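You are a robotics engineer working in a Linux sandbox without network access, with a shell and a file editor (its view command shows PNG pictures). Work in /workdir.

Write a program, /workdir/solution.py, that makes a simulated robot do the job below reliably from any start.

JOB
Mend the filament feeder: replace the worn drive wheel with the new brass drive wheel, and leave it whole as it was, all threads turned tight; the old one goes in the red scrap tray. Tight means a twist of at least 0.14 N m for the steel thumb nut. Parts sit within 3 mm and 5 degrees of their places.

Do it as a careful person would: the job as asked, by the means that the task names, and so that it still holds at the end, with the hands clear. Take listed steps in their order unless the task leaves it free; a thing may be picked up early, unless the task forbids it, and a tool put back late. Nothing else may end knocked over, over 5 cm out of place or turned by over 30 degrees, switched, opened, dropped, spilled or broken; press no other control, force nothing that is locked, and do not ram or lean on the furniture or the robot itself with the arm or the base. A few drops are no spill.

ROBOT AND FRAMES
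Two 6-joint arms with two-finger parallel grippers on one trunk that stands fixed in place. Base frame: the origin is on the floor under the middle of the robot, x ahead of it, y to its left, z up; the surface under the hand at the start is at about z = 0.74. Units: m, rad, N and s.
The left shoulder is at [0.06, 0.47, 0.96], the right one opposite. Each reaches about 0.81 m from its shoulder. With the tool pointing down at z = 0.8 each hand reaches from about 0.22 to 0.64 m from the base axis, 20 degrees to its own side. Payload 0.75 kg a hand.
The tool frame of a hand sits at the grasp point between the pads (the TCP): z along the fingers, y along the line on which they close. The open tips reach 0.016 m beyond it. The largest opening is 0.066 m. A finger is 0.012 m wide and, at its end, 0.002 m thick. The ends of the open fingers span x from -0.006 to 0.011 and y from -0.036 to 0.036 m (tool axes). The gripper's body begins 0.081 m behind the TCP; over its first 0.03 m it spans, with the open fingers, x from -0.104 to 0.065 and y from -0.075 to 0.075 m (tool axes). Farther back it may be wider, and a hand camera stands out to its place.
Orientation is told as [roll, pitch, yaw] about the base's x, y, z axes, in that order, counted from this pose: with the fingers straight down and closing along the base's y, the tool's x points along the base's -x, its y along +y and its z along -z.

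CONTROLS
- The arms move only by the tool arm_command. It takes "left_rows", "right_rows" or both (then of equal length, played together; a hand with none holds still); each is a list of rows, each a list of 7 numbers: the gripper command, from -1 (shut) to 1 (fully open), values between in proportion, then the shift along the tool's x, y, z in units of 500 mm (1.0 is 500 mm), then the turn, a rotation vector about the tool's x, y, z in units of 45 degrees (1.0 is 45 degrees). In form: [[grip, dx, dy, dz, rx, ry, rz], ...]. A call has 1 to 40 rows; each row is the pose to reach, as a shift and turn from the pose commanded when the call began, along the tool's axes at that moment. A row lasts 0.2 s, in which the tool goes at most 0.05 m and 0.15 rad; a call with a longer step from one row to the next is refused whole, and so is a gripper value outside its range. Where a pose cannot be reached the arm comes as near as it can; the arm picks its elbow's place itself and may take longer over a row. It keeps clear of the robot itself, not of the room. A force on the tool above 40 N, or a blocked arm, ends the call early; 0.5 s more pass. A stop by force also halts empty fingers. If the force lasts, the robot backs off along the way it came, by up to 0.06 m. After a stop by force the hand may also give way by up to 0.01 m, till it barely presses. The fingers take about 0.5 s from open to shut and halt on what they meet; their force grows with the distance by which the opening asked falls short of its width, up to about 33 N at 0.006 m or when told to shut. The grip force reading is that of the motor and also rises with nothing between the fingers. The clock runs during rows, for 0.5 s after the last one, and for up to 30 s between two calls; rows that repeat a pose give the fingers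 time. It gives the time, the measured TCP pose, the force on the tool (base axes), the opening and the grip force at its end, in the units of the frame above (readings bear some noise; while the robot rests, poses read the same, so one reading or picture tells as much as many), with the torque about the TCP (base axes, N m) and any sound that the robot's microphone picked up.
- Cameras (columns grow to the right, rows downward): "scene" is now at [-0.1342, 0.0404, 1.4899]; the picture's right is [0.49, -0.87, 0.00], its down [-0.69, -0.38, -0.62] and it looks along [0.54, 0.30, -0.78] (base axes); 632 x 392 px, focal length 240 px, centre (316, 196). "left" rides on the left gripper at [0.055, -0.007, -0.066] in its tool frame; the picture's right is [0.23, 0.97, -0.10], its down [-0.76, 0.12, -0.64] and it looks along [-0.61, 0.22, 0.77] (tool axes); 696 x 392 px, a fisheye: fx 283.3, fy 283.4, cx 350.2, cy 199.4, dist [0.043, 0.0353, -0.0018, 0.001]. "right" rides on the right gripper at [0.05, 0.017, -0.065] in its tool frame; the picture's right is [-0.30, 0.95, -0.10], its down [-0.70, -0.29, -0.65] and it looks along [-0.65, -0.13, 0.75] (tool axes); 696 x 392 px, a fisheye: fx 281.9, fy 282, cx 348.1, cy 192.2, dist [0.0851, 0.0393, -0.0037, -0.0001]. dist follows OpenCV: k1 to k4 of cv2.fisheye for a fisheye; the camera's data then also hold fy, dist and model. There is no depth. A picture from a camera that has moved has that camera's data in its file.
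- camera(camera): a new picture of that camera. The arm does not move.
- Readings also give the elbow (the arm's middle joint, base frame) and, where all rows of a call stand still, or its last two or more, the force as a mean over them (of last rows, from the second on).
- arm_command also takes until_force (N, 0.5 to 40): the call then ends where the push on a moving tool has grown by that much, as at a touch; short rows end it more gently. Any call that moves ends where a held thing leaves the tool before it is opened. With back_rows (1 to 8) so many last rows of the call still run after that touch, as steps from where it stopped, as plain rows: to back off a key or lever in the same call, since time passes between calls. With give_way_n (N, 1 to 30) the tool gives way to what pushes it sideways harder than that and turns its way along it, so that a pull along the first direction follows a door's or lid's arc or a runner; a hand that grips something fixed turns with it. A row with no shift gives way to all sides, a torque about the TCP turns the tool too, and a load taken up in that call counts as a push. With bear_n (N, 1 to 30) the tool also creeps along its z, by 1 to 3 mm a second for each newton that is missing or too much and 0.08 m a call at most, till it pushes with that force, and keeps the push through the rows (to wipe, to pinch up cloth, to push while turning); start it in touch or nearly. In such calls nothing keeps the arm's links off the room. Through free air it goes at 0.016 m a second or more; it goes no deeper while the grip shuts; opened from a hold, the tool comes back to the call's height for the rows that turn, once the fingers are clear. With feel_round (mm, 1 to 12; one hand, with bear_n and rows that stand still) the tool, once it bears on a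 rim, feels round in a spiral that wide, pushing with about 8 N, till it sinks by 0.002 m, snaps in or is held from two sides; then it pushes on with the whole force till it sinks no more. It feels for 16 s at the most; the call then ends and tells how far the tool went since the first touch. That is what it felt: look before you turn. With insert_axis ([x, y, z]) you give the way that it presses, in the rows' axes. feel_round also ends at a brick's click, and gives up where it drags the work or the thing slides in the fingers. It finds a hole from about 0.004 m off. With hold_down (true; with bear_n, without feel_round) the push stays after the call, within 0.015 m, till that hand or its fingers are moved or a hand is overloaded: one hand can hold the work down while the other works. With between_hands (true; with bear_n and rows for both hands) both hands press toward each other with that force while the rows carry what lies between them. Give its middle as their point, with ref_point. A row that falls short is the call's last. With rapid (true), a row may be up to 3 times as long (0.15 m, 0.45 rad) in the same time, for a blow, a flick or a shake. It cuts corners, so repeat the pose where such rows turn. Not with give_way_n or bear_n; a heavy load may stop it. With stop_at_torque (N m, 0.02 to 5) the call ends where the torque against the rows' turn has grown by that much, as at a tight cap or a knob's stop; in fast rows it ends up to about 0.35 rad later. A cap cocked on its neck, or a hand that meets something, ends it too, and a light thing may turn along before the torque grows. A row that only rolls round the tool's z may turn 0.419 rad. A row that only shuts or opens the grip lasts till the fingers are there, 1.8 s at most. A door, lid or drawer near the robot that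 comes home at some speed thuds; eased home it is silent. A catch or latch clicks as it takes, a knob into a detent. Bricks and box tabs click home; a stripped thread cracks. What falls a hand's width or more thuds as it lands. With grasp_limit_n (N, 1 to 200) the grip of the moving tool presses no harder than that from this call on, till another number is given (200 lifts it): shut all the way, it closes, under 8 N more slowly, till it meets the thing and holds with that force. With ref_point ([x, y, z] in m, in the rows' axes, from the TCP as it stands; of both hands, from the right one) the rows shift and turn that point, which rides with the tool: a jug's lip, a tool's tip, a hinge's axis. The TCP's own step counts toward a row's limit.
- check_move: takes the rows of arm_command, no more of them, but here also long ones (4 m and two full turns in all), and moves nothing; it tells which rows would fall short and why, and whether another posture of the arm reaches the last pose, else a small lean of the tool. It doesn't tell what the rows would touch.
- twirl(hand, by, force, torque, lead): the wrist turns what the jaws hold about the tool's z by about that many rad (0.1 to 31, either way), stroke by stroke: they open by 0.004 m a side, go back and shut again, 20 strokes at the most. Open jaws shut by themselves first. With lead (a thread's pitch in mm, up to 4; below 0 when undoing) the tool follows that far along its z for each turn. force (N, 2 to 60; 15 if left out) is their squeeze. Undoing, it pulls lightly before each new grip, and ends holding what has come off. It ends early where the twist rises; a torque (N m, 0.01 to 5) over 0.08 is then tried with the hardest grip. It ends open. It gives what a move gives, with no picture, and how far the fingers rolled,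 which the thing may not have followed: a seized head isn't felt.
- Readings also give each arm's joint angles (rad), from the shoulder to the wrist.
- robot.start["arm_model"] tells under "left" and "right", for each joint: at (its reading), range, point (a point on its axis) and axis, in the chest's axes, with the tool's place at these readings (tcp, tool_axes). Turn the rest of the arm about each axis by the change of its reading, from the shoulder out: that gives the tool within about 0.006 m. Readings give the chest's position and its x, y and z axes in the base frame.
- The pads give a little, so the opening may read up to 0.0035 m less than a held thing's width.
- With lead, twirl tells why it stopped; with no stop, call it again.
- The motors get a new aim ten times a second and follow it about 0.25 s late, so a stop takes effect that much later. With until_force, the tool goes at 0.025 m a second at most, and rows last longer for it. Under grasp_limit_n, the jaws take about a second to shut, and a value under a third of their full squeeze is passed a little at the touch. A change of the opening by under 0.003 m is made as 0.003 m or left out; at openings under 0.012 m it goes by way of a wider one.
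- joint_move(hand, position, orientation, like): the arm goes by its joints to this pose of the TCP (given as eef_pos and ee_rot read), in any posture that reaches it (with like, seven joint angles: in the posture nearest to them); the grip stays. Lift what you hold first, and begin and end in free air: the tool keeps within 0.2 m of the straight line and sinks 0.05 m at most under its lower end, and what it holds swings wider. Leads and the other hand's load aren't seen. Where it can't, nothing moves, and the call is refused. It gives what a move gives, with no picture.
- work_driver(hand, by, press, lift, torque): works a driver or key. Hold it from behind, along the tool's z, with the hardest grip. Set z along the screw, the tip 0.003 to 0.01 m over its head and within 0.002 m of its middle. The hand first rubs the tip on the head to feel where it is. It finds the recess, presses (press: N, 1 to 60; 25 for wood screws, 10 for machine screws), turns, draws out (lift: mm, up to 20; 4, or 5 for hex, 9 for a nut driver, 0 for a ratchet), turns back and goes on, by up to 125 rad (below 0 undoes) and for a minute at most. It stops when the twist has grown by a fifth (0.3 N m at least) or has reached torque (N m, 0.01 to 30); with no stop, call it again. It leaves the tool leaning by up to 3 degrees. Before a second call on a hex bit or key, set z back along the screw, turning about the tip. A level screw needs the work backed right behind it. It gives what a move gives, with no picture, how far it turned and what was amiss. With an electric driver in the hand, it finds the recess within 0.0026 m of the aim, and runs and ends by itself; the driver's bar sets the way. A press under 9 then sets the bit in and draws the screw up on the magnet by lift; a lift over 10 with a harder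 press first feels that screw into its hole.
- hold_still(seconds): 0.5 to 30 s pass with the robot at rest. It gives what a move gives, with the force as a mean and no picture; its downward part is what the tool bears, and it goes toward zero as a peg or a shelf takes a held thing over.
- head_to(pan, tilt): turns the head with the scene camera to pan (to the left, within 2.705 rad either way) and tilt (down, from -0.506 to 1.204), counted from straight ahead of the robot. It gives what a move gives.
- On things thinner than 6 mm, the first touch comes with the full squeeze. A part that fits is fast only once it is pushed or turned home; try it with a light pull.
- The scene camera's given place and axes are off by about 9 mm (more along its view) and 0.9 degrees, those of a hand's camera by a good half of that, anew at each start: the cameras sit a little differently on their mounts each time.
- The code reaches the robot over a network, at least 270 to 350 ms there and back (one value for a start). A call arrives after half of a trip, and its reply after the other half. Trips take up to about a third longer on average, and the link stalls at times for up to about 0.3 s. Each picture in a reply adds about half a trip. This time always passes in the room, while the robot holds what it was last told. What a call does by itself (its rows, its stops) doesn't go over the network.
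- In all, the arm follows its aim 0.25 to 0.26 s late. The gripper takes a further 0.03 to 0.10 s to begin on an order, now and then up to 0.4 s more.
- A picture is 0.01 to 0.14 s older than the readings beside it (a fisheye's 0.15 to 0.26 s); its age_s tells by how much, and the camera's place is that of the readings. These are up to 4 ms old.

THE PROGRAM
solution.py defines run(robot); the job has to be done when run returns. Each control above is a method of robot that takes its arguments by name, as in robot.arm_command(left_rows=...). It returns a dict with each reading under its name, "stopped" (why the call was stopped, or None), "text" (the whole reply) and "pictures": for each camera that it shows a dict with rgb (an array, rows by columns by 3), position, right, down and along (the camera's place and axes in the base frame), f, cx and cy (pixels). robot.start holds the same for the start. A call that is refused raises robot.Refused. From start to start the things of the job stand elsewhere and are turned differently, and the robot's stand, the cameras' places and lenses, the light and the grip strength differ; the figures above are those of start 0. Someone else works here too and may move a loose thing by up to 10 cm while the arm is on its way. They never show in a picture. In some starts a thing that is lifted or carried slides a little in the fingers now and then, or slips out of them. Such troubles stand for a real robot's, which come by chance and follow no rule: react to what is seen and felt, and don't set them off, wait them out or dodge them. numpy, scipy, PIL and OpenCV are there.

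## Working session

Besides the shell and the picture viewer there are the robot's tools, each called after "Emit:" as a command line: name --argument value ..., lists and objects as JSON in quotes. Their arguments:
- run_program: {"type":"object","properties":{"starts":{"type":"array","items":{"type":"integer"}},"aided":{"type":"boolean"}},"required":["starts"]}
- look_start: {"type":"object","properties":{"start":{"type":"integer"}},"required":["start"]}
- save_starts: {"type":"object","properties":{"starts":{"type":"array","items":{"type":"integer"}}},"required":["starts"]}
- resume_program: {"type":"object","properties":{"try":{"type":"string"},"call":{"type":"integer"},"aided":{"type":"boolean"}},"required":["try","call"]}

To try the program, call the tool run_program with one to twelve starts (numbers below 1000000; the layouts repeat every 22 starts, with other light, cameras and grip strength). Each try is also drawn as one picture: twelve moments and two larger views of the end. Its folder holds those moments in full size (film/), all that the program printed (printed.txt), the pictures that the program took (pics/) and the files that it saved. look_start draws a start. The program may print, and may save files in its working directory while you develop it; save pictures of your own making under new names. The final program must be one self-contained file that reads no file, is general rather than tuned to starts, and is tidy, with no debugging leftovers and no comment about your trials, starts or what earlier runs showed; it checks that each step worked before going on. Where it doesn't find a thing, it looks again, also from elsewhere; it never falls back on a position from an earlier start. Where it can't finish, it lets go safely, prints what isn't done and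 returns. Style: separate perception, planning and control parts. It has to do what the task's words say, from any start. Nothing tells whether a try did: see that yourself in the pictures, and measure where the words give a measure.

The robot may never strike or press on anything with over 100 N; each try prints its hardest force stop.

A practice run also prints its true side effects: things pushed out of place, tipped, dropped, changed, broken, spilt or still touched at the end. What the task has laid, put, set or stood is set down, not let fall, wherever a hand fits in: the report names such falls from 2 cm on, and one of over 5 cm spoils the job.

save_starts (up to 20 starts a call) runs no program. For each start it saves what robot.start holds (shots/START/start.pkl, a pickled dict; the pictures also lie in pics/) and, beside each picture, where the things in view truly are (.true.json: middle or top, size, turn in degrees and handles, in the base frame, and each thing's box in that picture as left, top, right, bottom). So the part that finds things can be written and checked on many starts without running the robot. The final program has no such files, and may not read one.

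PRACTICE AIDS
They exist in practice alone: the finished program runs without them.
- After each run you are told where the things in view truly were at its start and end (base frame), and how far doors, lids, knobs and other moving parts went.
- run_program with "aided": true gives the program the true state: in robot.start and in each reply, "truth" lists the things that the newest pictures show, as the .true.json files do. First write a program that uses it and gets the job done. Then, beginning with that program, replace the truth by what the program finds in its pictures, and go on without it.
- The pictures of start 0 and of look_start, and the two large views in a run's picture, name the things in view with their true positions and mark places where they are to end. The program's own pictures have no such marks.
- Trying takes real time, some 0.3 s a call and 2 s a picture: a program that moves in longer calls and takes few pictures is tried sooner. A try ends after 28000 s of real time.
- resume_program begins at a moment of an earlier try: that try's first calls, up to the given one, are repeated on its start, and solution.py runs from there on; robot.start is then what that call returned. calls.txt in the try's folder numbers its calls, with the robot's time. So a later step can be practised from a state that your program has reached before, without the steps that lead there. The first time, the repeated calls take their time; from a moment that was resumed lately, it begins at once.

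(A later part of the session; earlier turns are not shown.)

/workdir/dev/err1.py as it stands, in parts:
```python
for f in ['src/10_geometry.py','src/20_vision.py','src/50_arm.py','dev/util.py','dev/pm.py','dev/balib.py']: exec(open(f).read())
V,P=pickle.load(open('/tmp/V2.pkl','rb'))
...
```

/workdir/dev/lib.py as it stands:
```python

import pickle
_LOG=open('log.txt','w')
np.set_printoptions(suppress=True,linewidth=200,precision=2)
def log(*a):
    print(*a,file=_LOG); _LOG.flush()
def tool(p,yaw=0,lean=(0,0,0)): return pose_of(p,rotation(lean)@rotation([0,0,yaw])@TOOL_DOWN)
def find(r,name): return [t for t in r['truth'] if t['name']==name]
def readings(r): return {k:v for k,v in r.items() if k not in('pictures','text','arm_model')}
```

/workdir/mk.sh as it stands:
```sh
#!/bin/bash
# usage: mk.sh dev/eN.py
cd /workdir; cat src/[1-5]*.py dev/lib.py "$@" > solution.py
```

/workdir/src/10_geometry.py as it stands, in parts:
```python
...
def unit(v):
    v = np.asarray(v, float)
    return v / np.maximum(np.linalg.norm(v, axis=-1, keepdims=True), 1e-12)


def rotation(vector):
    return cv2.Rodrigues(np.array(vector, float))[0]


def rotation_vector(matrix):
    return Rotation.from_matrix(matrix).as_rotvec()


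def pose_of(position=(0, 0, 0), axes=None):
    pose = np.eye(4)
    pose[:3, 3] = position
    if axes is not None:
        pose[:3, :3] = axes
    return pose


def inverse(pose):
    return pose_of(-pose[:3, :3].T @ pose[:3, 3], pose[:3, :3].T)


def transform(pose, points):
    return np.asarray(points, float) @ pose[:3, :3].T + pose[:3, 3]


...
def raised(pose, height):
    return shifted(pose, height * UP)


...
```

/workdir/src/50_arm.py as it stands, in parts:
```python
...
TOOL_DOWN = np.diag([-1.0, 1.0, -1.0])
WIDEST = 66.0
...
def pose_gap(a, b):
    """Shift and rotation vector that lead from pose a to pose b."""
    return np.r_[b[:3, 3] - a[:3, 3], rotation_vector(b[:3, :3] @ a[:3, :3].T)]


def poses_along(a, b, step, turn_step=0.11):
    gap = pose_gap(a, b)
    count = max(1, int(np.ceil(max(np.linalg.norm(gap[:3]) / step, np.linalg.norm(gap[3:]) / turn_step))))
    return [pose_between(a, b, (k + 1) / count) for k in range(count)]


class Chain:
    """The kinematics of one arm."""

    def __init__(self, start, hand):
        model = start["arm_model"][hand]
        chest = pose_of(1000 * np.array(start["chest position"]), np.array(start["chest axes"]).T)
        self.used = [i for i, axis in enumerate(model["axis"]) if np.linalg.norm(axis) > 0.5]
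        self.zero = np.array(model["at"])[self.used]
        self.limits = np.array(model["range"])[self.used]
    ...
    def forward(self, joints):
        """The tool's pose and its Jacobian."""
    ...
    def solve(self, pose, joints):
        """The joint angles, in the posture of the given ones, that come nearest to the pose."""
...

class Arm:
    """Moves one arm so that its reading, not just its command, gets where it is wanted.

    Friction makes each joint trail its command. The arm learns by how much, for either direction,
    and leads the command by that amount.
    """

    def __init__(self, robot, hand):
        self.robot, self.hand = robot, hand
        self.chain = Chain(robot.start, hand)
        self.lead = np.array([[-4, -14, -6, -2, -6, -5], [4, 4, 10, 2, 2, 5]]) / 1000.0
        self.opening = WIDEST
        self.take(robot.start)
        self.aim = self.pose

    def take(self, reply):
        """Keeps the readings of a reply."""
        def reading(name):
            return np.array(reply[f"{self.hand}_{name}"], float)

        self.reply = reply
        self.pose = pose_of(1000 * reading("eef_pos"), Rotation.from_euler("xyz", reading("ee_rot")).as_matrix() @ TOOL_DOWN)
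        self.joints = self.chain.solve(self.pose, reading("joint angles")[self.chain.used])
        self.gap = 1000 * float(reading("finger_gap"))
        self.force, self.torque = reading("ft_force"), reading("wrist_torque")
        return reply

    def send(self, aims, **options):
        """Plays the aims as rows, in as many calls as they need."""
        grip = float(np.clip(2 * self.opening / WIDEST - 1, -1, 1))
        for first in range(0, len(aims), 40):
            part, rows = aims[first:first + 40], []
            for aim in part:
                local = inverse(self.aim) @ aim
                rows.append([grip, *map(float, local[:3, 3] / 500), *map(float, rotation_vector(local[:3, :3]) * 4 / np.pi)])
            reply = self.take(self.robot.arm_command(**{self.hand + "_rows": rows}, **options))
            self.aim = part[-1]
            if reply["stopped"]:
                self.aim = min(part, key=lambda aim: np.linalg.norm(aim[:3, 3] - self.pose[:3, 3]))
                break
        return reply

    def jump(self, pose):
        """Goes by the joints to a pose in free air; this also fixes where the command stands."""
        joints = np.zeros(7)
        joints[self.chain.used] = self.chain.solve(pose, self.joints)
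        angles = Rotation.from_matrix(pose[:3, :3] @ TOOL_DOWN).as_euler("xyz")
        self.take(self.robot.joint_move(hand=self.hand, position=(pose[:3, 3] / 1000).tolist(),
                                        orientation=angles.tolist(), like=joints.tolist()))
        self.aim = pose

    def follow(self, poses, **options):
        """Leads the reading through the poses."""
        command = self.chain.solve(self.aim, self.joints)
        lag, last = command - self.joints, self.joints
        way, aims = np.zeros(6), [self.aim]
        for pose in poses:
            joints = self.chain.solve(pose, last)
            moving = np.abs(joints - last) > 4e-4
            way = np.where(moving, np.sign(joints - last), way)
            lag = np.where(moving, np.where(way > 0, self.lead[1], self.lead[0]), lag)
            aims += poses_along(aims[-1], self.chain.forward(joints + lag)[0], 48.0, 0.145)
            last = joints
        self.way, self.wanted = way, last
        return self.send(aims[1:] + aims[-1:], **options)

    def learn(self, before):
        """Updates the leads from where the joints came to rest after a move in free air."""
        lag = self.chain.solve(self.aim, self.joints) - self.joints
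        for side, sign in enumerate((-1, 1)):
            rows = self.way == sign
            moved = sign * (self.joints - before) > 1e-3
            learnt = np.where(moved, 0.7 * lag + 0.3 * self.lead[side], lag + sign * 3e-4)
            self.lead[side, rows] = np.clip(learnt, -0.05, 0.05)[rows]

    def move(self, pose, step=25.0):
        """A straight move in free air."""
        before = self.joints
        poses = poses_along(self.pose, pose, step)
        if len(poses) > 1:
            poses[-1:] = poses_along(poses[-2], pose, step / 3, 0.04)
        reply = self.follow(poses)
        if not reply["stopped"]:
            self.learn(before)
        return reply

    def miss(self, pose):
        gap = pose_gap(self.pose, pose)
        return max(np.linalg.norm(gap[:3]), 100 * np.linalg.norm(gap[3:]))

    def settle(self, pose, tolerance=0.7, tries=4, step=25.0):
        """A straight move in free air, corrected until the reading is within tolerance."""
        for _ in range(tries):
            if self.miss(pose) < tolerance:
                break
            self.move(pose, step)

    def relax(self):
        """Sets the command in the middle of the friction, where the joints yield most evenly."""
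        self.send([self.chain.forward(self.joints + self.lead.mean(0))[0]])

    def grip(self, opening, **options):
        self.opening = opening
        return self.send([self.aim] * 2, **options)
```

```bash
cd /workdir && python3 - <<'E'
import re
s=open('src/50_arm.py').read()
a=s.index('class Arm:')
s=s[:a]+'''class Arm:
    """Moves one arm so that its tool, not just its command, gets where it is wanted.

    Each joint truly stands off its reading by a bias, and friction makes it trail its command.
    The arm learns by how much it trails, for either direction, and leads the command by that amount.
    """

    def __init__(self, robot, hand):
        self.robot, self.hand = robot, hand
        self.chain = Chain(robot.start, hand)
        self.bias = np.zeros(6)
        self.lead = np.array([[-4, -18, -10, -2, -3, -4], [4, 0, 6, 2, 3, 4]]) / 1000.0
        self.opening = WIDEST
        self.take(robot.start)
        self.aim = self.read_pose

    def take(self, reply):
        """Keeps the readings of a reply."""
        def reading(name):
            return np.array(reply[f"{self.hand}_{name}"], float)

        self.reply = reply
        axes = Rotation.from_euler("xyz", reading("ee_rot")).as_matrix() @ TOOL_DOWN
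        self.read_pose = pose_of(1000 * reading("eef_pos"), axes)
        self.joints = self.chain.solve(self.read_pose, reading("joint angles")[self.chain.used])
        self.gap = 1000 * float(reading("finger_gap"))
        self.force, self.torque = reading("ft_force"), reading("wrist_torque")
        return reply

    @property
    def pose(self):
        return self.chain.forward(self.joints + self.bias)[0]

    def joints_for(self, pose, near=None):
        near = self.joints if near is None else near
        return self.chain.solve(pose, near + self.bias) - self.bias

    def send(self, aims, **options):
        """Plays the aims as rows, in as many calls as they need."""
        grip = float(np.clip(2 * self.opening / WIDEST - 1, -1, 1))
        for first in range(0, len(aims), 40):
            part, rows = aims[first:first + 40], []
            for aim in part:
                local = inverse(self.aim) @ aim
                rows.append([grip, *map(float, local[:3, 3] / 500), *map(float, rotation_vector(local[:3, :3]) * 4 / np.pi)])
            reply = self.take(self.robot.arm_command(**{self.hand + "_rows": rows}, **options))
            self.aim = part[-1]
            if reply["stopped"]:
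                self.aim = min(part, key=lambda aim: np.linalg.norm(aim[:3, 3] - self.read_pose[:3, 3]))
                break
        return reply

    def jump(self, pose, near=None):
        """Goes by the joints to a pose in free air; this also fixes where the command stands."""
        joints = np.zeros(7)
        joints[self.chain.used] = self.joints_for(pose, near) + self.lead.mean(0)
        aim = self.chain.forward(joints[self.chain.used])[0]
        angles = Rotation.from_matrix(aim[:3, :3] @ TOOL_DOWN).as_euler("xyz")
        self.take(self.robot.joint_move(hand=self.hand, position=(aim[:3, 3] / 1000).tolist(),
                                        orientation=angles.tolist(), like=joints.tolist()))
        self.aim = aim

    def follow(self, poses, relax=False, **options):
        """Leads the tool through the poses."""
        last, way, aims = self.joints, np.zeros(6), [self.aim]
        for pose in poses:
            joints = self.joints_for(pose, last)
            moving = np.abs(joints - last) > 9e-4
            way = np.where(moving, np.sign(joints - last), way)
            last = np.where(moving, joints, last)
            lag = self.lead.mean(0) + way * (self.lead[1] - self.lead[0]) / 2
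            aims += poses_along(aims[-1], self.chain.forward(last + lag)[0], 48.0, 0.145)
        self.way, self.command = way, last + lag
        ending = [aims[-1]] * 2 + [self.chain.forward(last + self.lead.mean(0))[0]] if relax else []
        return self.send(aims[1:] + ending, **options)

    def learn(self, before):
        """Updates the leads from where the joints came to rest after a move in free air."""
        lag = self.command - self.joints
        for side, sign in enumerate((-1, 1)):
            moved = sign * (self.joints - before) > 1e-3
            learnt = np.where(moved, 0.5 * lag + 0.5 * self.lead[side], lag)
            self.lead[side] = np.where(self.way == sign, np.clip(learnt, -0.06, 0.06), self.lead[side])
        middle, half = self.lead.mean(0), np.maximum((self.lead[1] - self.lead[0]) / 2, 0)
        self.lead = np.array([middle - half, middle + half])

    def move(self, pose, step=25.0):
        """A straight move in free air."""
        before = self.joints
        poses = poses_along(self.pose, pose, step)
        if len(poses) > 1:
            poses[-1:] = poses_along(poses[-2], pose, step / 3, 0.04)
        reply = self.follow(poses, relax=True)
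        if not reply["stopped"]:
            self.learn(before)
        return reply

    def miss(self, pose):
        gap = pose_gap(self.pose, pose)
        return max(np.linalg.norm(gap[:3]), 70 * np.linalg.norm(gap[3:]))

    def settle(self, pose, tolerance=0.7, tries=4, step=25.0):
        """A straight move in free air, corrected until the tool is within tolerance."""
        for _ in range(tries):
            if self.miss(pose) < tolerance:
                break
            self.move(pose, step)

    def relax(self):
        """Sets the command in the middle of the friction, where the joints yield most evenly."""
        self.send([self.chain.forward(self.joints + self.lead.mean(0))[0]])

    def grip(self, opening, **options):
        self.opening = opening
        return self.send([self.aim] * 2, **options)
'''
open('src/50_arm.py','w').write(s)
E
cat >> dev/lib.py <<'E'
class X:
    """experiment helper for start 0"""
    def __init__(s,robot,lead=None):
        s.robot=robot; s.A=Arm(robot,'left'); s.A.bias=np.array([14.89,6.88,-9.04,-38.84,8.87,29.21])/1000
        s.A.lead=np.array([[-5,-32,-20,-2,-3,-4],[5,-6,-1,2,3,6]])/1000.
        s.W=pose_of([479.3,227.7,740],rotation([0,0,np.radians(-83.25)])); s.out=[]
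        s.A.opening=s.A.gap
    def F(s,u,v,z,yaw=0,pitch=0):
        "tips at feeder point"
        R=rotation([0,0,yaw])@rotation([0,-pitch,0])@TOOL_DOWN
        return pose_of(transform(s.W,[u,v,z])-R@[3,0,16]*1.0+R@[3,0,0],R)
    def st(s,tag=''):
        A=s.A; T=inverse(s.W)@A.pose; r=A.reply
        extra=[l for l in r['text'].split('\n') if not l.startswith(('time','left_','right_','chest','head','left joints','truth'))]
        log(tag,'t',r['time'],'tip',transform(T,[0,0,16]).round(1),'z',(T[:2,2]*57.3).round(1),'roll',A.joints[5].round(2),'gap',round(A.gap,1),'F',A.force,'T',A.torque[2],'gf',r['left_gripper_force'],[e[:260] for e in extra])
    def snap(s,tag='',names=()):
        r=s.robot.camera(camera='left'); s.out.append((tag,readings(s.A.reply),r['pictures']['left'],r.get('truth')))
        pickle.dump(s.out,open('views.pkl','wb')); s.tr(names,r)
    def tr(s,names,r=None):
        r=r or s.A.reply
        for n in names:
            for t in find(r,n): log('     ',n,transform(inverse(s.W),1000*np.array(t['centre'])).round(0),'yaw',t['yaw'],'tilt',t['tilt'])
    def go(s,p,tol=.7):
        n=0
        while n<5 and s.A.miss(p)>tol: s.A.move(p); n+=1
        s.st(f'go{n} miss {s.A.miss(p):.1f}')
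E
cat > dev/e6.py <<'E'
def run(robot):
    x=X(robot);A=x.A
    A.jump(x.F(0,-40,200)); A.grip(45)
    x.go(x.F(0,0,130)); x.snap('above',['red hand wheel'])
    x.go(x.F(0,0,103.5)); A.grip(0); x.st('grip'); x.snap('held',['red hand wheel'])
    for z in (105,107,109,112,116,122,130):
        A.follow([x.F(0,0,z)]); x.st(f'pull{z}'); x.tr(['red hand wheel'])
    x.snap('off',['red hand wheel'])
    x.go(x.F(0,0,140),2); x.go(x.F(-150,0,140),2); x.go(x.F(-150,0,12),1); x.snap('low',['red hand wheel'])
    A.follow(poses_along(A.pose,x.F(-150,0,-2),2),until_force=4); x.st('down'); A.grip(45); x.st('open'); x.tr(['red hand wheel'])
    A.follow(poses_along(A.pose,raised(A.pose,30),10)); x.snap('parked',['red hand wheel'])
    A.jump(x.F(-150,0,140)); A.grip(32); x.go(x.F(-48,0,135)); x.snap('nut',['steel thumb nut'])
    x.go(x.F(-48,0,104.5),.5); x.snap('nut2',['steel thumb nut'])
    for i in range(6):
        A.take(robot.twirl(hand='left',by=-9,force=25,lead=-0.8)); x.st('twirl'); x.snap('tw',['steel thumb nut'])
        if A.gap<22: break
E
./mk.sh dev/e6.py
```

```text
(no output)
```

Emit:
run_program --starts '[0]' --aided true

```text
start 0: the program ran to its end; ended at 406 s after 49 calls; force stops 0; side effects: ff cover is still touched; ff nut0 is still touched; picture: runs/007_start0/film.png
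truly, at the start (base frame, m): brass drive wheel middle [0.405, 0.305, 0.751], turned -143.0 degrees; white gear middle [0.479, 0.228, 0.824], turned -83.0 degrees; feeder cover middle [0.479, 0.228, 0.837], turned -83.0 degrees; steel thumb nut middle [0.474, 0.275, 0.848], turned 58.0 degrees; steel thumb nut middle [0.485, 0.18, 0.849], turned 144.0 degrees; red hand wheel middle [0.479, 0.228, 0.849], turned -83.0 degrees; worn drive wheel middle [0.479, 0.228, 0.805], turned -83.0 degrees; scrap top [0.434, 0.068, 0.744], turned -68.0 degrees; red scrap tray middle [0.434, 0.068, 0.752], turned -68.0 degrees; leaflet middle [0.658, 0.133, 0.871], turned -88.0 degrees
truly, at the end (base frame, m): brass drive wheel middle [0.405, 0.305, 0.751], turned -143.0 degrees; white gear middle [0.479, 0.228, 0.824], turned -83.0 degrees; feeder cover middle [0.479, 0.227, 0.837], turned -83.0 degrees; steel thumb nut middle [0.474, 0.275, 0.849], turned -19.0 degrees; steel thumb nut middle [0.485, 0.18, 0.849], turned 144.0 degrees; red hand wheel middle [0.46, 0.376, 0.747], turned -83.0 degrees; worn drive wheel middle [0.479, 0.228, 0.805], turned -83.0 degrees; scrap top [0.434, 0.068, 0.744], turned -68.0 degrees; leaflet middle [0.658, 0.133, 0.871], turned -88.0 degrees; red scrap tray middle [0.434, 0.068, 0.752], turned -68.0 degrees
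```

```bash
cd /workdir && cat runs/007_start0/log.txt | cut -c1-420
```

```text
go2 miss 0.6 t 7.2 tip [ -0.1   0.1 129.4] z [-0.  -0.1] roll 0.49 gap 45.1 F [ 2.2 -0.9  0. ] T -0.04 gf 0.0 []
      red hand wheel [ -0.  -0. 109.] yaw -83.0 tilt 0
go3 miss 0.6 t 12.9 tip [  0.2   0.3 103.9] z [-0.1  0.1] roll 0.49 gap 45.1 F [ 0.2  0.4 -0.5] T 0.03 gf 0.2 []
grip t 14.9 tip [  0.2   0.3 103.9] z [-0.1  0.1] roll 0.49 gap 26.5 F [ 0.  -0.7 -0.2] T -0.04 gf 32.8 []
      red hand wheel [ -0.  -0. 109.] yaw -83.0 tilt 0
pull105 t 16.4 tip [  0.2   0.3 103.9] z [-0.1  0.1] roll 0.49 gap 26.5 F [ 2.1 -0.1 -3.6] T -0.01 gf 33.2 []
      red hand wheel [ -0.  -0. 109.] yaw -83.0 tilt 0
pull107 t 17.4 tip [  0.2   0.2 104. ] z [ 0.  -0.1] roll 0.49 gap 26.5 F [ 1.2 -0.2 -9.3] T 0.03 gf 32.9 []
      red hand wheel [ -0.  -0. 109.] yaw -82.0 tilt 0
pull109 t 18.4 tip [  0.2   0.2 104. ] z [ 0.  -0.1] roll 0.49 gap 26.5 F [  1.5  -1.3 -10.6] T 0.02 gf 32.8 []
      red hand wheel [ -0.  -0. 109.] yaw -82.0 tilt 0
pull112 t 19.5 tip [  0.2   0.1 104.1] z [ 0.  -0.1] roll 0.49 gap 26.5 F [  1.3  -1.9 -15. ] T -0.05 gf 32.8 []
      red hand wheel [ -0.  -0. 109.] yaw -82.0 tilt 0
pull116 t 20.5 tip [ -0.2  -0.1 115.6] z [0.1 0.1] roll 0.49 gap 26.5 F [-0.2  1.  -2.9] T 0.0 gf 32.5 ['heard: pop']
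      red hand wheel [ -0.  -0. 120.] yaw -82.0 tilt 0
pull122 t 21.5 tip [  0.    0.  121.2] z [0.1 0.1] roll 0.49 gap 26.5 F [-0.8  0.7 -2.5] T 0.07 gf 32.9 []
      red hand wheel [ -0.  -0. 126.] yaw -82.0 tilt 0
pull130 t 22.8 tip [ -0.8  -0.9 130.2] z [0.1 0.1] roll 0.49 gap 26.5 F [-0.9  0.  -2.8] T 0.08 gf 32.8 []
      red hand wheel [ -0.  -1. 135.] yaw -82.0 tilt 0
      red hand wheel [ -0.  -1. 135.] yaw -82.0 tilt 0
go1 miss 1.9 t 24.9 tip [ -0.4   0.4 141.8] z [-0.   0.2] roll 0.5 gap 26.5 F [ 1.5 -0.5  0.2] T -0.02 gf 32.4 []
go2 miss 1.4 t 29.6 tip [-150.9   -0.8  140.8] z [-0.  -0.1] roll 0.2 gap 26.5 F [-0.5 -0.1 -1.2] T -0.03 gf 33.0 []
go1 miss 0.5 t 32.6 tip [-149.5    0.2   12.1] z [0.2 0.1] roll 0.19 gap 26.5 F [-1.  -0.4 -1.4] T 0.01 gf 32.8 []
      red hand wheel [-149.   -1.   17.] yaw -82.0 tilt 0
down t 34.7 tip [-150.6   -2.5    7. ] z [-0.2 -0.7] roll 0.19 gap 26.5 F [ 0.   0.3 -1.1] T 0.02 gf 32.7 ["stopped in row 3 (left hand): the force on the tool changed by as much as was asked; the commanded pose now lies on the row's line, as far along as the tool got"]
open t 36.2 tip [-150.7   -2.7    7.6] z [-0.3 -0.8] roll 0.2 gap 45.6 F [-2.9  0.2  0.2] T -0.01 gf 0.1 []
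      red hand wheel [-150.   -2.    7.] yaw -83.0 tilt 0
      red hand wheel [-150.   -2.    7.] yaw -83.0 tilt 0
go3 miss 0.6 t 46.9 tip [-47.9  -0.1 134.4] z [-0.1 -0. ] roll 0.41 gap 32.5 F [ 1.9 -0.5 -0.6] T -0.06 gf 0.0 []
      steel thumb nut [-48.   0. 108.] yaw 58.0 tilt 0
      steel thumb nut [ 48.   0. 109.] yaw 144.0 tilt 0
go3 miss 0.3 t 52.7 tip [-48.2  -0.1 104.3] z [-0.1  0.1] roll 0.41 gap 32.5 F [ 0.5 -0.6  0.6] T 0.01 gf 0.0 []
      steel thumb nut [-48.   0. 108.] yaw 58.0 tilt 0
      steel thumb nut [ 48.   0. 109.] yaw 144.0 tilt 0
twirl t 133.2 tip [-51.4   1.8 100.8] z [-0.5  0.1] roll 1.59 gap 66.0 F [-0.1  1.  -0.1] T 0.01 gf 0.1 ['fingers rolled: -3.63', 'strokes: 5']
      steel thumb nut [-48.   0. 108.] yaw -97.0 tilt 0
      steel thumb nut [ 48.   0. 109.] yaw 144.0 tilt 0
twirl t 207.2 tip [-47.    1.5 100.6] z [ 0.1 -1. ] roll 3.05 gap 66.0 F [-1.4  0.8  0.5] T -0.05 gf 0.1 ['fingers rolled: -1.1', 'strokes: 4']
      steel thumb nut [-48.   0. 109.] yaw -38.0 tilt 0
      steel thumb nut [ 48.   0. 109.] yaw 144.0 tilt 0
twirl t 276.6 tip [-44.8   0.8 104.7] z [ 0.8 -0.9] roll 2.25 gap 66.0 F [1.7 0.3 1.4] T -0.06 gf 0.1 ['fingers rolled: -0.052', 'strokes: 3']
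      steel thumb nut [-48.   0. 109.] yaw -24.0 tilt 0
      steel thumb nut [ 48.   0. 109.] yaw 144.0 tilt 0
twirl t 340.1 tip [-46.4   0.9  99.5] z [ 1.  -2.7] roll 3.05 gap 66.0 F [ 1.3 -0.7  0.3] T 0.01 gf 0.1 ['fingers rolled: -0.052', 'strokes: 3']
      steel thumb nut [-48.   0. 109.] yaw -21.0 tilt 0
      steel thumb nut [ 48.   0. 109.] yaw 144.0 tilt 0
twirl t 349.3 tip [-48.4   2.2 100.3] z [ 0.7 -2.4] roll 3.05 gap 23.5 F [-0.1 -0.2  3.8] T 0.12 gf 22.7 ['fingers rolled: 0.0', 'strokes: 0', 'stopped: the jaws are shut, and hold nothing']
      steel thumb nut [-48.   0. 109.] yaw -21.0 tilt 0
      steel thumb nut [ 48.   0. 109.] yaw 144.0 tilt 0
twirl t 405.2 tip [-43.7   4.  100.5] z [ 0.6 -3.5] roll 2.62 gap 22.4 F [ 2.2 -0.1  2.6] T 0.0 gf 22.6 ['fingers rolled: -0.017', 'strokes: 1', 'stopped: the grip shut on nothing']
      steel thumb nut [-48.   0. 109.] yaw -19.0 tilt 0
      steel thumb nut [ 48.   0. 109.] yaw 144.0 tilt 0
```

```bash
cd /workdir && cat > dev/e7.py <<'E'
def pull_hand_wheel(x):
    A=x.A
    A.jump(x.F(0,-40,200)); A.grip(45)
    x.go(x.F(0,0,130),1); x.go(x.F(0,0,103.5)); A.grip(0)
    A.follow(poses_along(A.pose,x.F(0,0,130),3)); x.st('pulled')
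    park(x,-150,0,1.5,45,'red hand wheel')
def park(x,u,v,z,opening,name,yaw=0):
    A=x.A
    x.go(raised(A.pose,140-transform(inverse(x.W)@A.pose,[0,0,16])[2]),3); x.go(x.F(u,v,140,yaw),3); x.go(x.F(u,v,z+8,yaw),1)
    A.follow(poses_along(A.pose,x.F(u,v,z-2,yaw),2)); x.st('down'); A.grip(opening); 
    A.follow(poses_along(A.pose,raised(A.pose,30),10)); x.snap('parked',[name]); A.move(x.F(u,v,140,yaw))
def rolled(aim,angle): return aim@pose_of((0,0,0),rotation([0,0,angle]))
def roll(A,angle,lift=0,**kw):
    n=int(np.ceil(abs(angle)/0.4)); a=A.aim
    return A.send([rolled(a,angle*(k+1)/n) for k in range(n)],**kw)
def unscrew(x,u):
    A=x.A
    A.grip(32); x.go(x.F(u,0,135),1.5); x.go(x.F(u,0,105),.5); x.snap('nut2',['steel thumb nut'])
    roll(A,-2.0-A.joints[5] if 0 else A.joints[5]+2.3); x.st('wound')
    for i in range(14):
        A.grip(0); z0=A.pose[2,3]; a0=A.aim
        A.send([raised(A.aim,6)]); roll(A,-4.6); x.st('stroke'); x.tr(['steel thumb nut'])
        dz=A.pose[2,3]-z0
        if dz>2.5: break
        A.send([raised(A.aim,-6+.5)]); A.grip(30); roll(A,4.6); x.st('back')
    x.snap('off',['steel thumb nut'])
    A.follow(poses_along(A.pose,raised(A.pose,15),3)); roll(A,A.joints[5]-.4); x.snap('off',['steel thumb nut'])
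def run(robot):
    x=X(robot);A=x.A
    pull_hand_wheel(x)
    unscrew(x,-48)
E
./mk.sh dev/e7.py
```

```text
(no output)
```

Emit:
run_program --starts '[0]' --aided true

```text
start 0: the program ran to its end; ended at 221 s after 118 calls; force stops 0; side effects: none; picture: runs/008_start0/film.png
truly, at the start (base frame, m): brass drive wheel middle [0.405, 0.305, 0.751], turned -143.0 degrees; white gear middle [0.479, 0.228, 0.824], turned -83.0 degrees; feeder cover middle [0.479, 0.228, 0.837], turned -83.0 degrees; steel thumb nut middle [0.474, 0.275, 0.848], turned 58.0 degrees; steel thumb nut middle [0.485, 0.18, 0.849], turned 144.0 degrees; red hand wheel middle [0.479, 0.228, 0.849], turned -83.0 degrees; worn drive wheel middle [0.479, 0.228, 0.805], turned -83.0 degrees; scrap top [0.434, 0.068, 0.744], turned -68.0 degrees; red scrap tray middle [0.434, 0.068, 0.752], turned -68.0 degrees; leaflet middle [0.658, 0.133, 0.871], turned -88.0 degrees
truly, at the end (base frame, m): brass drive wheel middle [0.405, 0.305, 0.751], turned -143.0 degrees; white gear middle [0.479, 0.228, 0.824], turned -83.0 degrees; feeder cover middle [0.479, 0.228, 0.837], turned -83.0 degrees; steel thumb nut middle [0.474, 0.275, 0.853], turned 116.0 degrees; steel thumb nut middle [0.485, 0.18, 0.849], turned 144.0 degrees; red hand wheel middle [0.462, 0.377, 0.747], turned -83.0 degrees; worn drive wheel middle [0.479, 0.228, 0.805], turned -83.0 degrees; scrap top [0.434, 0.068, 0.744], turned -68.0 degrees; leaflet middle [0.658, 0.133, 0.871], turned -88.0 degrees; red scrap tray middle [0.434, 0.068, 0.752], turned -68.0 degrees
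```

```bash
cd /workdir; grep -v 'nut \[ *4[78]' runs/008_start0/log.txt | cut -c1-220
```

```text
go1 miss 0.8 t 5.5 tip [  0.6   0.5 130. ] z [-0.  0.] roll 0.49 gap 45.1 F [ 0.7 -0.9 -0.2] T 0.01 gf 0.0 []
go4 miss 0.4 t 12.4 tip [  0.2   0.  103.1] z [0.1 0.1] roll 0.49 gap 45.1 F [ 0.8  0.1 -0.6] T -0.01 gf 0.1 []
pulled t 17.0 tip [ -1.5  -1.  129. ] z [-0.4 -0.1] roll 0.49 gap 26.5 F [-0.6  0.1 -3.7] T -0.01 gf 33.4 ['heard: pop']
go1 miss 1.3 t 18.6 tip [ -2.4  -2.  140.3] z [-0.5 -0.2] roll 0.49 gap 26.5 F [-2.3  2.  -1.3] T -0.01 gf 32.9 []
go1 miss 2.0 t 21.7 tip [-150.     0.4  142. ] z [0.2 0.5] roll 0.2 gap 26.5 F [ 0.8 -1.2 -0.4] T 0.04 gf 32.7 []
go3 miss 0.6 t 28.2 tip [-150.5   -0.1    9.1] z [-0.2  0.1] roll 0.2 gap 26.5 F [-1.1  0.  -1.5] T -0.03 gf 32.5 []
down t 30.1 tip [-149.8    0.8    0.7] z [-0.   0.1] roll 0.2 gap 26.5 F [-3.4 -0.2  4.9] T -0.03 gf 33.0 []
      red hand wheel [-150.    0.    7.] yaw -83.0 tilt 0
go3 miss 0.7 t 44.7 tip [-48.    0.2 134.3] z [-0.2 -0.1] roll 0.41 gap 31.6 F [ 0.9 -0.6  0. ] T 0.0 gf 0.1 []
go5 miss 1.7 t 53.4 tip [-47.    1.4 105.7] z [0.2 0.3] roll 0.41 gap 31.6 F [ 1.1 -1.3 -0.3] T 0.03 gf 0.0 []
      steel thumb nut [-48.   0. 108.] yaw 58.0 tilt 0
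wound t 56.1 tip [-47.1   1.5 105.7] z [0.1 0.3] roll -2.29 gap 31.6 F [1.2 0.2 0.1] T 0.03 gf 0.1 []
stroke t 61.9 tip [-46.6   0.1 106.5] z [ 0.1 -0. ] roll 2.29 gap 19.7 F [ 2.6 -1.4 -7.5] T -0.08 gf 33.1 []
      steel thumb nut [-48.   0. 109.] yaw -41.0 tilt 0
back t 67.6 tip [-46.8   1.4 106.7] z [0.1 0.3] roll -2.29 gap 29.8 F [ 1.2 -0.7 -0.7] T 0.05 gf 0.1 []
stroke t 73.5 tip [-46.4   0.1 107.3] z [-0.  0.] roll 2.29 gap 19.4 F [ 4.7 -1.5 -6.4] T -0.1 gf 32.8 []
      steel thumb nut [-48.   0. 109.] yaw -142.0 tilt 0
back t 79.0 tip [-45.9   0.9 106.7] z [0.2 0.2] roll -2.29 gap 30.3 F [ 1.4 -1.8  1. ] T 0.03 gf 0.1 []
stroke t 84.7 tip [-47.4  -0.1 107.4] z [-0.1 -0.2] roll 2.28 gap 19.4 F [ 5.5 -2.  -7.3] T -0.08 gf 32.9 []
      steel thumb nut [-48.   0. 110.] yaw 121.0 tilt 0
back t 90.5 tip [-46.8   0.7 107.3] z [ 0.1 -0. ] roll -2.29 gap 30.3 F [0.  0.  0.1] T 0.07 gf 0.0 []
stroke t 96.2 tip [-47.4   0.1 108. ] z [-0.  -0.2] roll 2.28 gap 19.7 F [ 2.1 -0.9 -4.6] T -0.03 gf 32.8 []
      steel thumb nut [-48.   0. 110.] yaw 24.0 tilt 0
back t 101.7 tip [-47.1   2.  107.8] z [0.1 0.3] roll -2.29 gap 29.8 F [ 2.8 -1.3  0.5] T 0.05 gf 0.0 []
stroke t 107.4 tip [-45.8   0.4 108.5] z [0.2 0. ] roll 2.29 gap 19.6 F [ 5.4 -3.4 -7.1] T -0.08 gf 32.8 []
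      steel thumb nut [-48.   0. 111.] yaw -77.0 tilt 0
back t 113.0 tip [-46.7   0.2 108. ] z [-0.1  0. ] roll -2.29 gap 30.4 F [-1.3  0.1 -0.1] T 0.06 gf 0.2 []
stroke t 118.8 tip [-47.6  -0.2 108.9] z [-0.2 -0.2] roll 2.29 gap 19.4 F [ 2.5 -0.1 -6.8] T -0.04 gf 32.7 []
      steel thumb nut [-48.   0. 111.] yaw -176.0 tilt 0
back t 124.5 tip [-47.    1.6 108.5] z [0.1 0.3] roll -2.29 gap 30.3 F [ 2.7 -1.   0.6] T 0.02 gf 0.1 []
stroke t 130.2 tip [-46.5  -0.1 109.5] z [ 0.  -0.1] roll 2.29 gap 19.4 F [  2.1  -0.3 -10.9] T -0.06 gf 32.6 []
      steel thumb nut [-48.   0. 112.] yaw 87.0 tilt 0
back t 135.9 tip [-47.1   0.8 109.3] z [-0.1  0.3] roll -2.29 gap 30.4 F [0.2 0.  0.4] T 0.07 gf 0.1 []
stroke t 141.7 tip [-46.9   0.1 109.8] z [ 0.  -0.2] roll 2.29 gap 19.7 F [ 3.7 -1.1 -4.8] T -0.11 gf 33.3 []
      steel thumb nut [-48.   0. 113.] yaw -11.0 tilt 0
back t 147.4 tip [-47.1   1.5 109.8] z [0.1 0.2] roll -2.29 gap 29.8 F [ 1.8 -0.7  0. ] T 0.05 gf 0.1 []
stroke t 153.2 tip [-46.1   0.2 110.6] z [-0.  -0.1] roll 2.29 gap 19.4 F [  1.4  -1.4 -11.5] T -0.07 gf 32.9 []
      steel thumb nut [-48.   0. 113.] yaw -112.0 tilt 0
back t 158.9 tip [-46.    1.  110.6] z [0.2 0.1] roll -2.29 gap 30.3 F [ 3.  -1.3  0.7] T -0.01 gf 0.0 []
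stroke t 164.6 tip [-47.4   0.1 111.6] z [-0.1 -0.3] roll 2.28 gap 19.4 F [ 2.  -1.8 -2. ] T -0.08 gf 32.9 []
      steel thumb nut [-48.   0. 114.] yaw 150.0 tilt 0
back t 170.3 tip [-47.3   1.1 110. ] z [0.  0.1] roll -2.29 gap 30.3 F [ 1.4 -1.1 -0.9] T 0.07 gf 0.1 []
stroke t 176.0 tip [-47.6   0.2 112.2] z [-0.2 -0.2] roll 2.29 gap 19.7 F [ 4.1 -1.2 -1.8] T -0.04 gf 33.6 []
      steel thumb nut [-48.   0. 115.] yaw 53.0 tilt 0
back t 181.7 tip [-46.7   1.2 110.3] z [0.1 0.2] roll -2.29 gap 29.8 F [ 2.  -1.2 -0.9] T 0.05 gf 0.1 []
stroke t 187.4 tip [-46.9  -0.4 112.5] z [-0.2 -0.3] roll 2.28 gap 19.7 F [ 2.8 -1.4 -3.3] T -0.08 gf 32.9 []
      steel thumb nut [-48.  -1. 115.] yaw -48.0 tilt 0
back t 192.9 tip [-46.6   0.9 112. ] z [0.1 0.1] roll -2.29 gap 29.8 F [-0.3  1.2 -0.2] T 0.07 gf 0.0 []
stroke t 198.7 tip [-47.8  -0.3 113.4] z [-0.2 -0.4] roll 2.28 gap 19.4 F [ 1.8 -0.5 -1.9] T -0.07 gf 32.6 []
      steel thumb nut [-48.  -1. 115.] yaw -146.0 tilt 0
back t 204.4 tip [-46.6   1.8 112. ] z [0.2 0.4] roll -2.29 gap 30.3 F [ 2.6 -1.1  0.4] T 0.04 gf 0.1 []
stroke t 210.1 tip [-46.6  -0.1 113.3] z [-0.1 -0.2] roll 2.28 gap 19.4 F [ 1.8 -1.3 -3. ] T -0.03 gf 33.0 []
      steel thumb nut [-48.  -1. 115.] yaw 116.0 tilt 0
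back t 215.8 tip [-46.6   0.8 113. ] z [-0.   0.1] roll -2.29 gap 30.4 F [ 0.4 -0.7 -1.1] T 0.05 gf 0.0 []
      steel thumb nut [-48.   0. 113.] yaw 116.0 tilt 0
      steel thumb nut [-48.   0. 113.] yaw 116.0 tilt 0
```

```bash
cd /workdir && python3 - <<'E'
s=open('src/50_arm.py').read()
s=s.replace('''    def send(self, aims, **options):
        """Plays the aims as rows, in as many calls as they need."""
        grip = float(np.clip(2 * self.opening / WIDEST - 1, -1, 1))
        for first in range(0, len(aims), 40):
            part, rows = aims[first:first + 40], []
            for aim in part:
                local = inverse(self.aim) @ aim
                rows.append([grip, *map(float, local[:3, 3] / 500), *map(float, rotation_vector(local[:3, :3]) * 4 / np.pi)])
''','''    def send(self, aims, openings=None, **options):
        """Plays the aims as rows, in as many calls as they need."""
        openings = [self.opening] * len(aims) if openings is None else openings
        for first in range(0, len(aims), 40):
            part, rows, turn = aims[first:first + 40], [], np.zeros(3)
            for aim, self.opening in zip(part, openings[first:]):
                local = inverse(self.aim) @ aim
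                turn = continued(turn, rotation_vector(local[:3, :3]))
                rows.append(np.r_[2 * self.opening / WIDEST - 1, local[:3, 3] / 500, turn * 4 / np.pi].tolist())
''')
s=s.replace('''class Chain:''','''def continued(last, turn):
    """The same rotation as turn, written so that it follows on from the last one."""
    return min(turn, turn - 2 * np.pi * unit(turn), key=lambda vector: np.linalg.norm(vector - last))


class Chain:''')
open('src/50_arm.py','w').write(s)
E
cat > dev/ops.py <<'E'
def rolled(aim,angle): return aim@pose_of((0,0,0),rotation([0,0,angle]))
def rolls(a,angle,step=.4):
    n=int(np.ceil(abs(angle)/step)); return [rolled(a,angle*(k+1)/n) for k in range(n)]
def roll(A,angle,step=.4,**kw): return A.send(rolls(A.aim,angle,step),**kw)
def tipz(x): return transform(inverse(x.W)@x.A.pose,[0,0,16])[2]
def park(x,u,v,z,opening,name,yaw=0):
    A=x.A
    x.go(raised(A.pose,145-tipz(x)),3); x.snap('inhand '+name,[name]); A.jump(x.F(u,v,145,yaw)); x.go(x.F(u,v,z+8,yaw),1); x.snap('inhand '+name,[name])
    A.follow(poses_along(A.pose,x.F(u,v,z-2,yaw),2)); x.st('down'); A.grip(opening); 
    A.follow(poses_along(A.pose,raised(A.pose,30),10)); x.snap('parked '+name,[name]); A.move(x.F(u,v,145,yaw))
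def pull(x,name,z,opening,yaw=0,u=0,top=135):
    A=x.A
    A.jump(x.F(u,0,145,yaw)); A.grip(opening)
    x.go(x.F(u,0,118,yaw),1); x.snap('above '+name); x.go(x.F(u,0,z,yaw)); A.grip(0); x.st('grip'); x.snap('gripped '+name,[name])
    for zz in list(range(int(z)+6,int(z)+20,4)):
        A.follow([x.F(u,0,zz,yaw)]); x.st(f'pull{zz}')
    A.follow(poses_along(A.pose,x.F(u,0,top,yaw),4)); x.st('pulled'); x.tr([name])
def unscrew(x,u):
    A=x.A
    A.jump(x.F(u,0,145)); A.grip(32); x.go(x.F(u,0,125),1.5); x.go(x.F(u,0,105.5),.6); x.snap('at nut')
    roll(A,A.joints[5]+2.8)
    for i in range(9):
        a=A.aim; f=rolls(a,-5.6); b=rolls(raised(f[-1],.6),5.6)
        A.send([a]+f+[f[-1]]*2+b,[0]*(len(f)+2)+[31]*(len(b)+1))
    x.st('undone'); x.tr(['steel thumb nut']); roll(A,A.joints[5]-.45); A.grip(0); x.snap('gripped nut')
    A.follow(poses_along(A.pose,raised(A.pose,20),3)); x.st('lifted'); x.tr(['steel thumb nut'])
def looks(x,tag):
    A=x.A; A.grip(66)
    for u,v,z,yaw,pitch in [(0,0,125,0,0),(0,-60,110,0,.2),(-20,-90,60,0,.5),(0,0,125,-.9,0),(-90,-40,90,-.9,.2),(40,-60,120,.5,.2),(0,0,125,-2.2,0),(0,0,125,1.3,0)]:
        A.move(raised(A.pose,145-tipz(x))); A.jump(x.F(u,v,150,yaw,pitch)); A.move(x.F(u,v,z,yaw,pitch)); x.snap(tag)
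    A.move(raised(A.pose,145-tipz(x)))
E
cat > dev/e8.py <<'E'
def run(robot):
    x=X(robot);A=x.A; N='steel thumb nut'; Y=np.radians(-83.25)
    pull(x,'red hand wheel',103.5,45); park(x,-150,0,1.5,45,'red hand wheel')
    unscrew(x,-48); park(x,-150,-60,4,34,N)
    unscrew(x,48); park(x,-200,-40,4,34,N)
    looks(x,'cover on')
    pull(x,'feeder cover',94,66,Y); park(x,-290,10,1,66,'feeder cover',Y)
    looks(x,'gear on')
    pull(x,'white gear',77,48,-.9); park(x,-130,60,1,48,'white gear',-.9)
    looks(x,'wheel on')
    pull(x,'worn drive wheel',66,24,-.9); 
    t=transform(inverse(x.W),[434,68,740]); park(x,t[0],t[1],16,26,'worn drive wheel',-.9)
    looks(x,'bare')
E
./mk.sh dev/ops.py dev/e8.py
```

```text
(no output)
```

Emit:
run_program --starts '[0]' --aided true

```text
start 0: the program ran to its end; ended at 644 s after 327 calls; force stops 0; side effects: none; picture: runs/009_start0/film.png
truly, at the start (base frame, m): brass drive wheel middle [0.405, 0.305, 0.751], turned -143.0 degrees; white gear middle [0.479, 0.228, 0.824], turned -83.0 degrees; feeder cover middle [0.479, 0.228, 0.837], turned -83.0 degrees; steel thumb nut middle [0.474, 0.275, 0.848], turned 58.0 degrees; steel thumb nut middle [0.485, 0.18, 0.849], turned 144.0 degrees; red hand wheel middle [0.479, 0.228, 0.849], turned -83.0 degrees; worn drive wheel middle [0.479, 0.228, 0.805], turned -83.0 degrees; scrap top [0.434, 0.068, 0.744], turned -68.0 degrees; red scrap tray middle [0.434, 0.068, 0.752], turned -68.0 degrees; leaflet middle [0.658, 0.133, 0.871], turned -88.0 degrees
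truly, at the end (base frame, m): brass drive wheel middle [0.405, 0.305, 0.751], turned -143.0 degrees; white gear middle [0.525, 0.362, 0.748], turned -83.0 degrees; feeder cover middle [0.46, 0.517, 0.744], turned -83.0 degrees; steel thumb nut middle [0.403, 0.369, 0.747], turned 41.0 degrees; steel thumb nut middle [0.419, 0.42, 0.747], turned 134.0 degrees; red hand wheel middle [0.463, 0.375, 0.747], turned -83.0 degrees; worn drive wheel middle [0.436, 0.069, 0.755], turned -82.0 degrees; scrap top [0.434, 0.068, 0.744], turned -68.0 degrees; leaflet middle [0.658, 0.133, 0.871], turned -88.0 degrees; red scrap tray middle [0.434, 0.068, 0.752], turned -68.0 degrees
```

```bash
cd /workdir; grep -v '^go' runs/009_start0/log.txt | cut -c1-200 | sed 's/roll [-0-9.]* //; s/ z \[[^]]*\]//'; grep '^go' runs/009_start0/log.txt | cut -c1-12 | tr '\n' ';'
```

```text
grip t 15.4 tip [ -0.1   0.7 103.2] gap 26.5 F [ 2.8 -0.4  0.3] T 0.0 gf 32.6 []
      red hand wheel [ -0.  -0. 109.] yaw -83.0 tilt 0
pull109 t 17.0 tip [  0.1   0.5 109.9] gap 26.5 F [ 2.  -0.9 -2.3] T 0.05 gf 32.8 ['heard: pop']
pull113 t 18.0 tip [  0.1  -0.6 113.4] gap 26.5 F [ 0.  -0.5 -2. ] T -0.04 gf 32.8 []
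pull117 t 19.0 tip [ -0.3  -0.9 116.9] gap 26.5 F [-1.  -0.3 -2.1] T 0.02 gf 32.8 []
pull121 t 20.1 tip [ -0.4  -0.7 120.4] gap 26.5 F [-0.5 -0.1 -2.4] T 0.05 gf 32.6 []
pulled t 21.7 tip [ -0.2  -0.6 135.2] gap 26.5 F [-0.9 -0.1 -3.3] T 0.06 gf 32.5 []
      red hand wheel [ -0.  -1. 141.] yaw -83.0 tilt 0
      red hand wheel [ -1.  -2. 151.] yaw -83.0 tilt 0
      red hand wheel [-150.   -2.   16.] yaw -83.0 tilt 0
down t 37.6 tip [-148.1    2.     0.7] gap 26.5 F [-5.5  0.9  3.8] T -0.08 gf 33.3 []
      red hand wheel [-148.    1.    7.] yaw -83.0 tilt 0
undone t 130.6 tip [-48.    0.1 111.3] gap 30.8 F [ 1.3 -0.3 -0.6] T 0.05 gf 0.0 []
      steel thumb nut [-48.  -1. 113.] yaw 42.0 tilt 0
      steel thumb nut [ 48.   0. 109.] yaw 144.0 tilt 0
lifted t 137.3 tip [-48.3  -0.  131. ] gap 19.6 F [ 1.1 -0.7 -3.1] T -0.04 gf 33.1 []
      steel thumb nut [-49.  -1. 133.] yaw 42.0 tilt 0
      steel thumb nut [ 48.   0. 109.] yaw 144.0 tilt 0
      steel thumb nut [-49.  -2. 147.] yaw 42.0 tilt 0
      steel thumb nut [ 48.   0. 109.] yaw 144.0 tilt 0
      steel thumb nut [-149.  -60.   14.] yaw 41.0 tilt 0
      steel thumb nut [ 48.   0. 109.] yaw 144.0 tilt 0
down t 146.7 tip [-149.5  -59.     4.4] gap 19.6 F [ 0.1 -0.7 10.9] T 0.04 gf 32.8 []
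      steel thumb nut [-149.  -59.    7.] yaw 41.0 tilt 0
      steel thumb nut [ 48.   0. 109.] yaw 144.0 tilt 0
undone t 238.0 tip [ 46.9  -0.2 107.6] gap 30.8 F [ 0.4 -0.5 -0.4] T 0.01 gf 0.0 []
      steel thumb nut [-149.  -59.    7.] yaw 41.0 tilt 0
      steel thumb nut [ 48.   0. 113.] yaw 125.0 tilt 0
lifted t 244.8 tip [ 46.1  -2.2 123.6] gap 19.4 F [-0.1  0.6 -3.1] T -0.02 gf 33.2 []
      steel thumb nut [-149.  -59.    7.] yaw 41.0 tilt 0
      steel thumb nut [ 47.  -2. 129.] yaw 126.0 tilt 1
      steel thumb nut [-149.  -59.    7.] yaw 41.0 tilt 0
      steel thumb nut [ 46.  -3. 149.] yaw 126.0 tilt 1
      steel thumb nut [-149.  -59.    7.] yaw 41.0 tilt 0
      steel thumb nut [-198.  -37.    7.] yaw 135.0 tilt 0
down t 261.7 tip [-198.7  -35.2   13. ] gap 0.0 F [-7.3  2.6 32.6] T 0.03 gf 26.1 []
      steel thumb nut [-149.  -59.    7.] yaw 41.0 tilt 0
      steel thumb nut [-198.  -37.    7.] yaw 134.0 tilt 0
grip t 339.1 tip [ 0.3  0.  93.6] gap 49.0 F [-0.3  0.6 -0.2] T 0.02 gf 32.8 []
      feeder cover [ 1.  1. 97.] yaw -83.0 tilt 0
pull100 t 340.6 tip [-0.2 -0.5 98.2] gap 49.0 F [ 2.8 -1.5 -3.9] T -0.13 gf 33.1 []
pull104 t 341.7 tip [ -0.3  -0.6 102.2] gap 49.0 F [ 2.7 -2.1 -4.9] T -0.12 gf 32.6 []
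pull108 t 342.7 tip [ -0.1  -0.6 106.7] gap 49.0 F [ 0.2 -1.2 -3.9] T -0.03 gf 32.8 []
pull112 t 343.8 tip [ -0.1  -0.7 110.5] gap 49.0 F [ 4.7 -1.6 -4.5] T -0.02 gf 33.3 []
pulled t 346.0 tip [ -1.1  -3.4 132.9] gap 49.0 F [-0.2 -0.9 -3.7] T -0.06 gf 33.0 []
      feeder cover [ -2.  -3. 136.] yaw -83.0 tilt 1
      feeder cover [ -2.  -3. 149.] yaw -83.0 tilt 1
      feeder cover [-290.    9.   12.] yaw -83.0 tilt 0
down t 360.2 tip [-289.9   15.3    0.5] gap 49.0 F [-2.9 -0.3  2. ] T 0.04 gf 32.7 []
      feeder cover [-290.   15.    4.] yaw -83.0 tilt 0
grip t 442.8 tip [-0.5 -0.3 76.5] gap 33.7 F [ 1.5 -1.2  0.6] T 0.08 gf 32.7 []
      white gear [-0.  1. 84.] yaw -83.0 tilt 0
pull83 t 444.3 tip [-1.1 -0.5 82.1] gap 33.7 F [ 0.3 -2.4 -5.2] T 0.08 gf 33.4 []
pull87 t 445.4 tip [-0.7 -0.9 88.1] gap 33.7 F [ 0.2 -1.3 -3.4] T -0.09 gf 32.7 []
pull91 t 446.4 tip [-1.  -0.7 91.7] gap 33.7 F [ 1.9 -1.  -3.8] T 0.05 gf 32.9 []
pull95 t 447.4 tip [-0.8 -0.5 95.2] gap 33.7 F [ 0.3 -1.7 -3.4] T 0.02 gf 32.3 []
pulled t 450.3 tip [ -2.3  -1.  135. ] gap 33.7 F [-0.4  0.5 -2.4] T -0.07 gf 33.1 []
      white gear [ -1.  -0. 142.] yaw -84.0 tilt 1
      white gear [ -1.  -0. 152.] yaw -83.0 tilt 1
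      white gear [-130.   63.   18.] yaw -84.0 tilt 1
down t 466.1 tip [-128.3   61.5    0.3] gap 33.7 F [0.4 0.8 4.3] T -0.01 gf 33.1 []
      white gear [-128.   61.    8.] yaw -83.0 tilt 0
grip t 553.9 tip [ 0.5  0.3 65.7] gap 12.8 F [ 3.3 -2.4 -0.3] T 0.01 gf 32.8 []
      worn drive wheel [-0.  1. 65.] yaw -83.0 tilt 0
pull72 t 555.5 tip [-0.  -0.4 71.9] gap 12.8 F [ 3.  -0.7 -3.7] T 0.03 gf 32.6 []
pull76 t 556.5 tip [ 0.1 -0.4 76.3] gap 12.8 F [ 0.3 -1.5 -3.1] T 0.04 gf 33.5 []
pull80 t 557.6 tip [ 0.1 -0.5 79.3] gap 12.8 F [ 1.1 -1.5 -5.2] T 0.06 gf 33.2 []
pull84 t 558.6 tip [ 0.2 -0.6 83.2] gap 12.8 F [ 0.6 -1.2 -4.7] T 0.05 gf 33.3 []
pulled t 562.1 tip [ -5.3   1.4 134.5] gap 12.8 F [ 0.2 -1.1 -4.3] T 0.05 gf 33.3 []
      worn drive wheel [ -5.   1. 133.] yaw -84.0 tilt 0
      worn drive wheel [ -6.  -1. 145.] yaw -84.0 tilt 1
      worn drive wheel [151. -63.  22.] yaw -83.0 tilt 0
down t 577.6 tip [152.8 -62.5  15.6] gap 12.8 F [-5.7  6.8  4.3] T -0.01 gf 33.0 []
      worn drive wheel [153. -62.  15.] yaw -82.0 tilt 0
go1 miss 0.8;go5 miss 0.8;go1 miss 1.1;go5 miss 1.3;go3 miss 0.5;go5 miss 1.3;go1 miss 1.5;go1 miss 0.6;go2 miss 1.5;go5 miss 1.7;go2 miss 2.4;go5 miss 3.4;go2 miss 0.9;go1 miss 0.7;go2 miss 1.4;go3 miss 0.8;go1 miss 0.7;go4 miss 0.6;go1 miss 0.7;go5 miss 3.0;go5 miss 1.5;go3 miss 0.6;go1 miss 2.3;go5 miss 2.7;
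```

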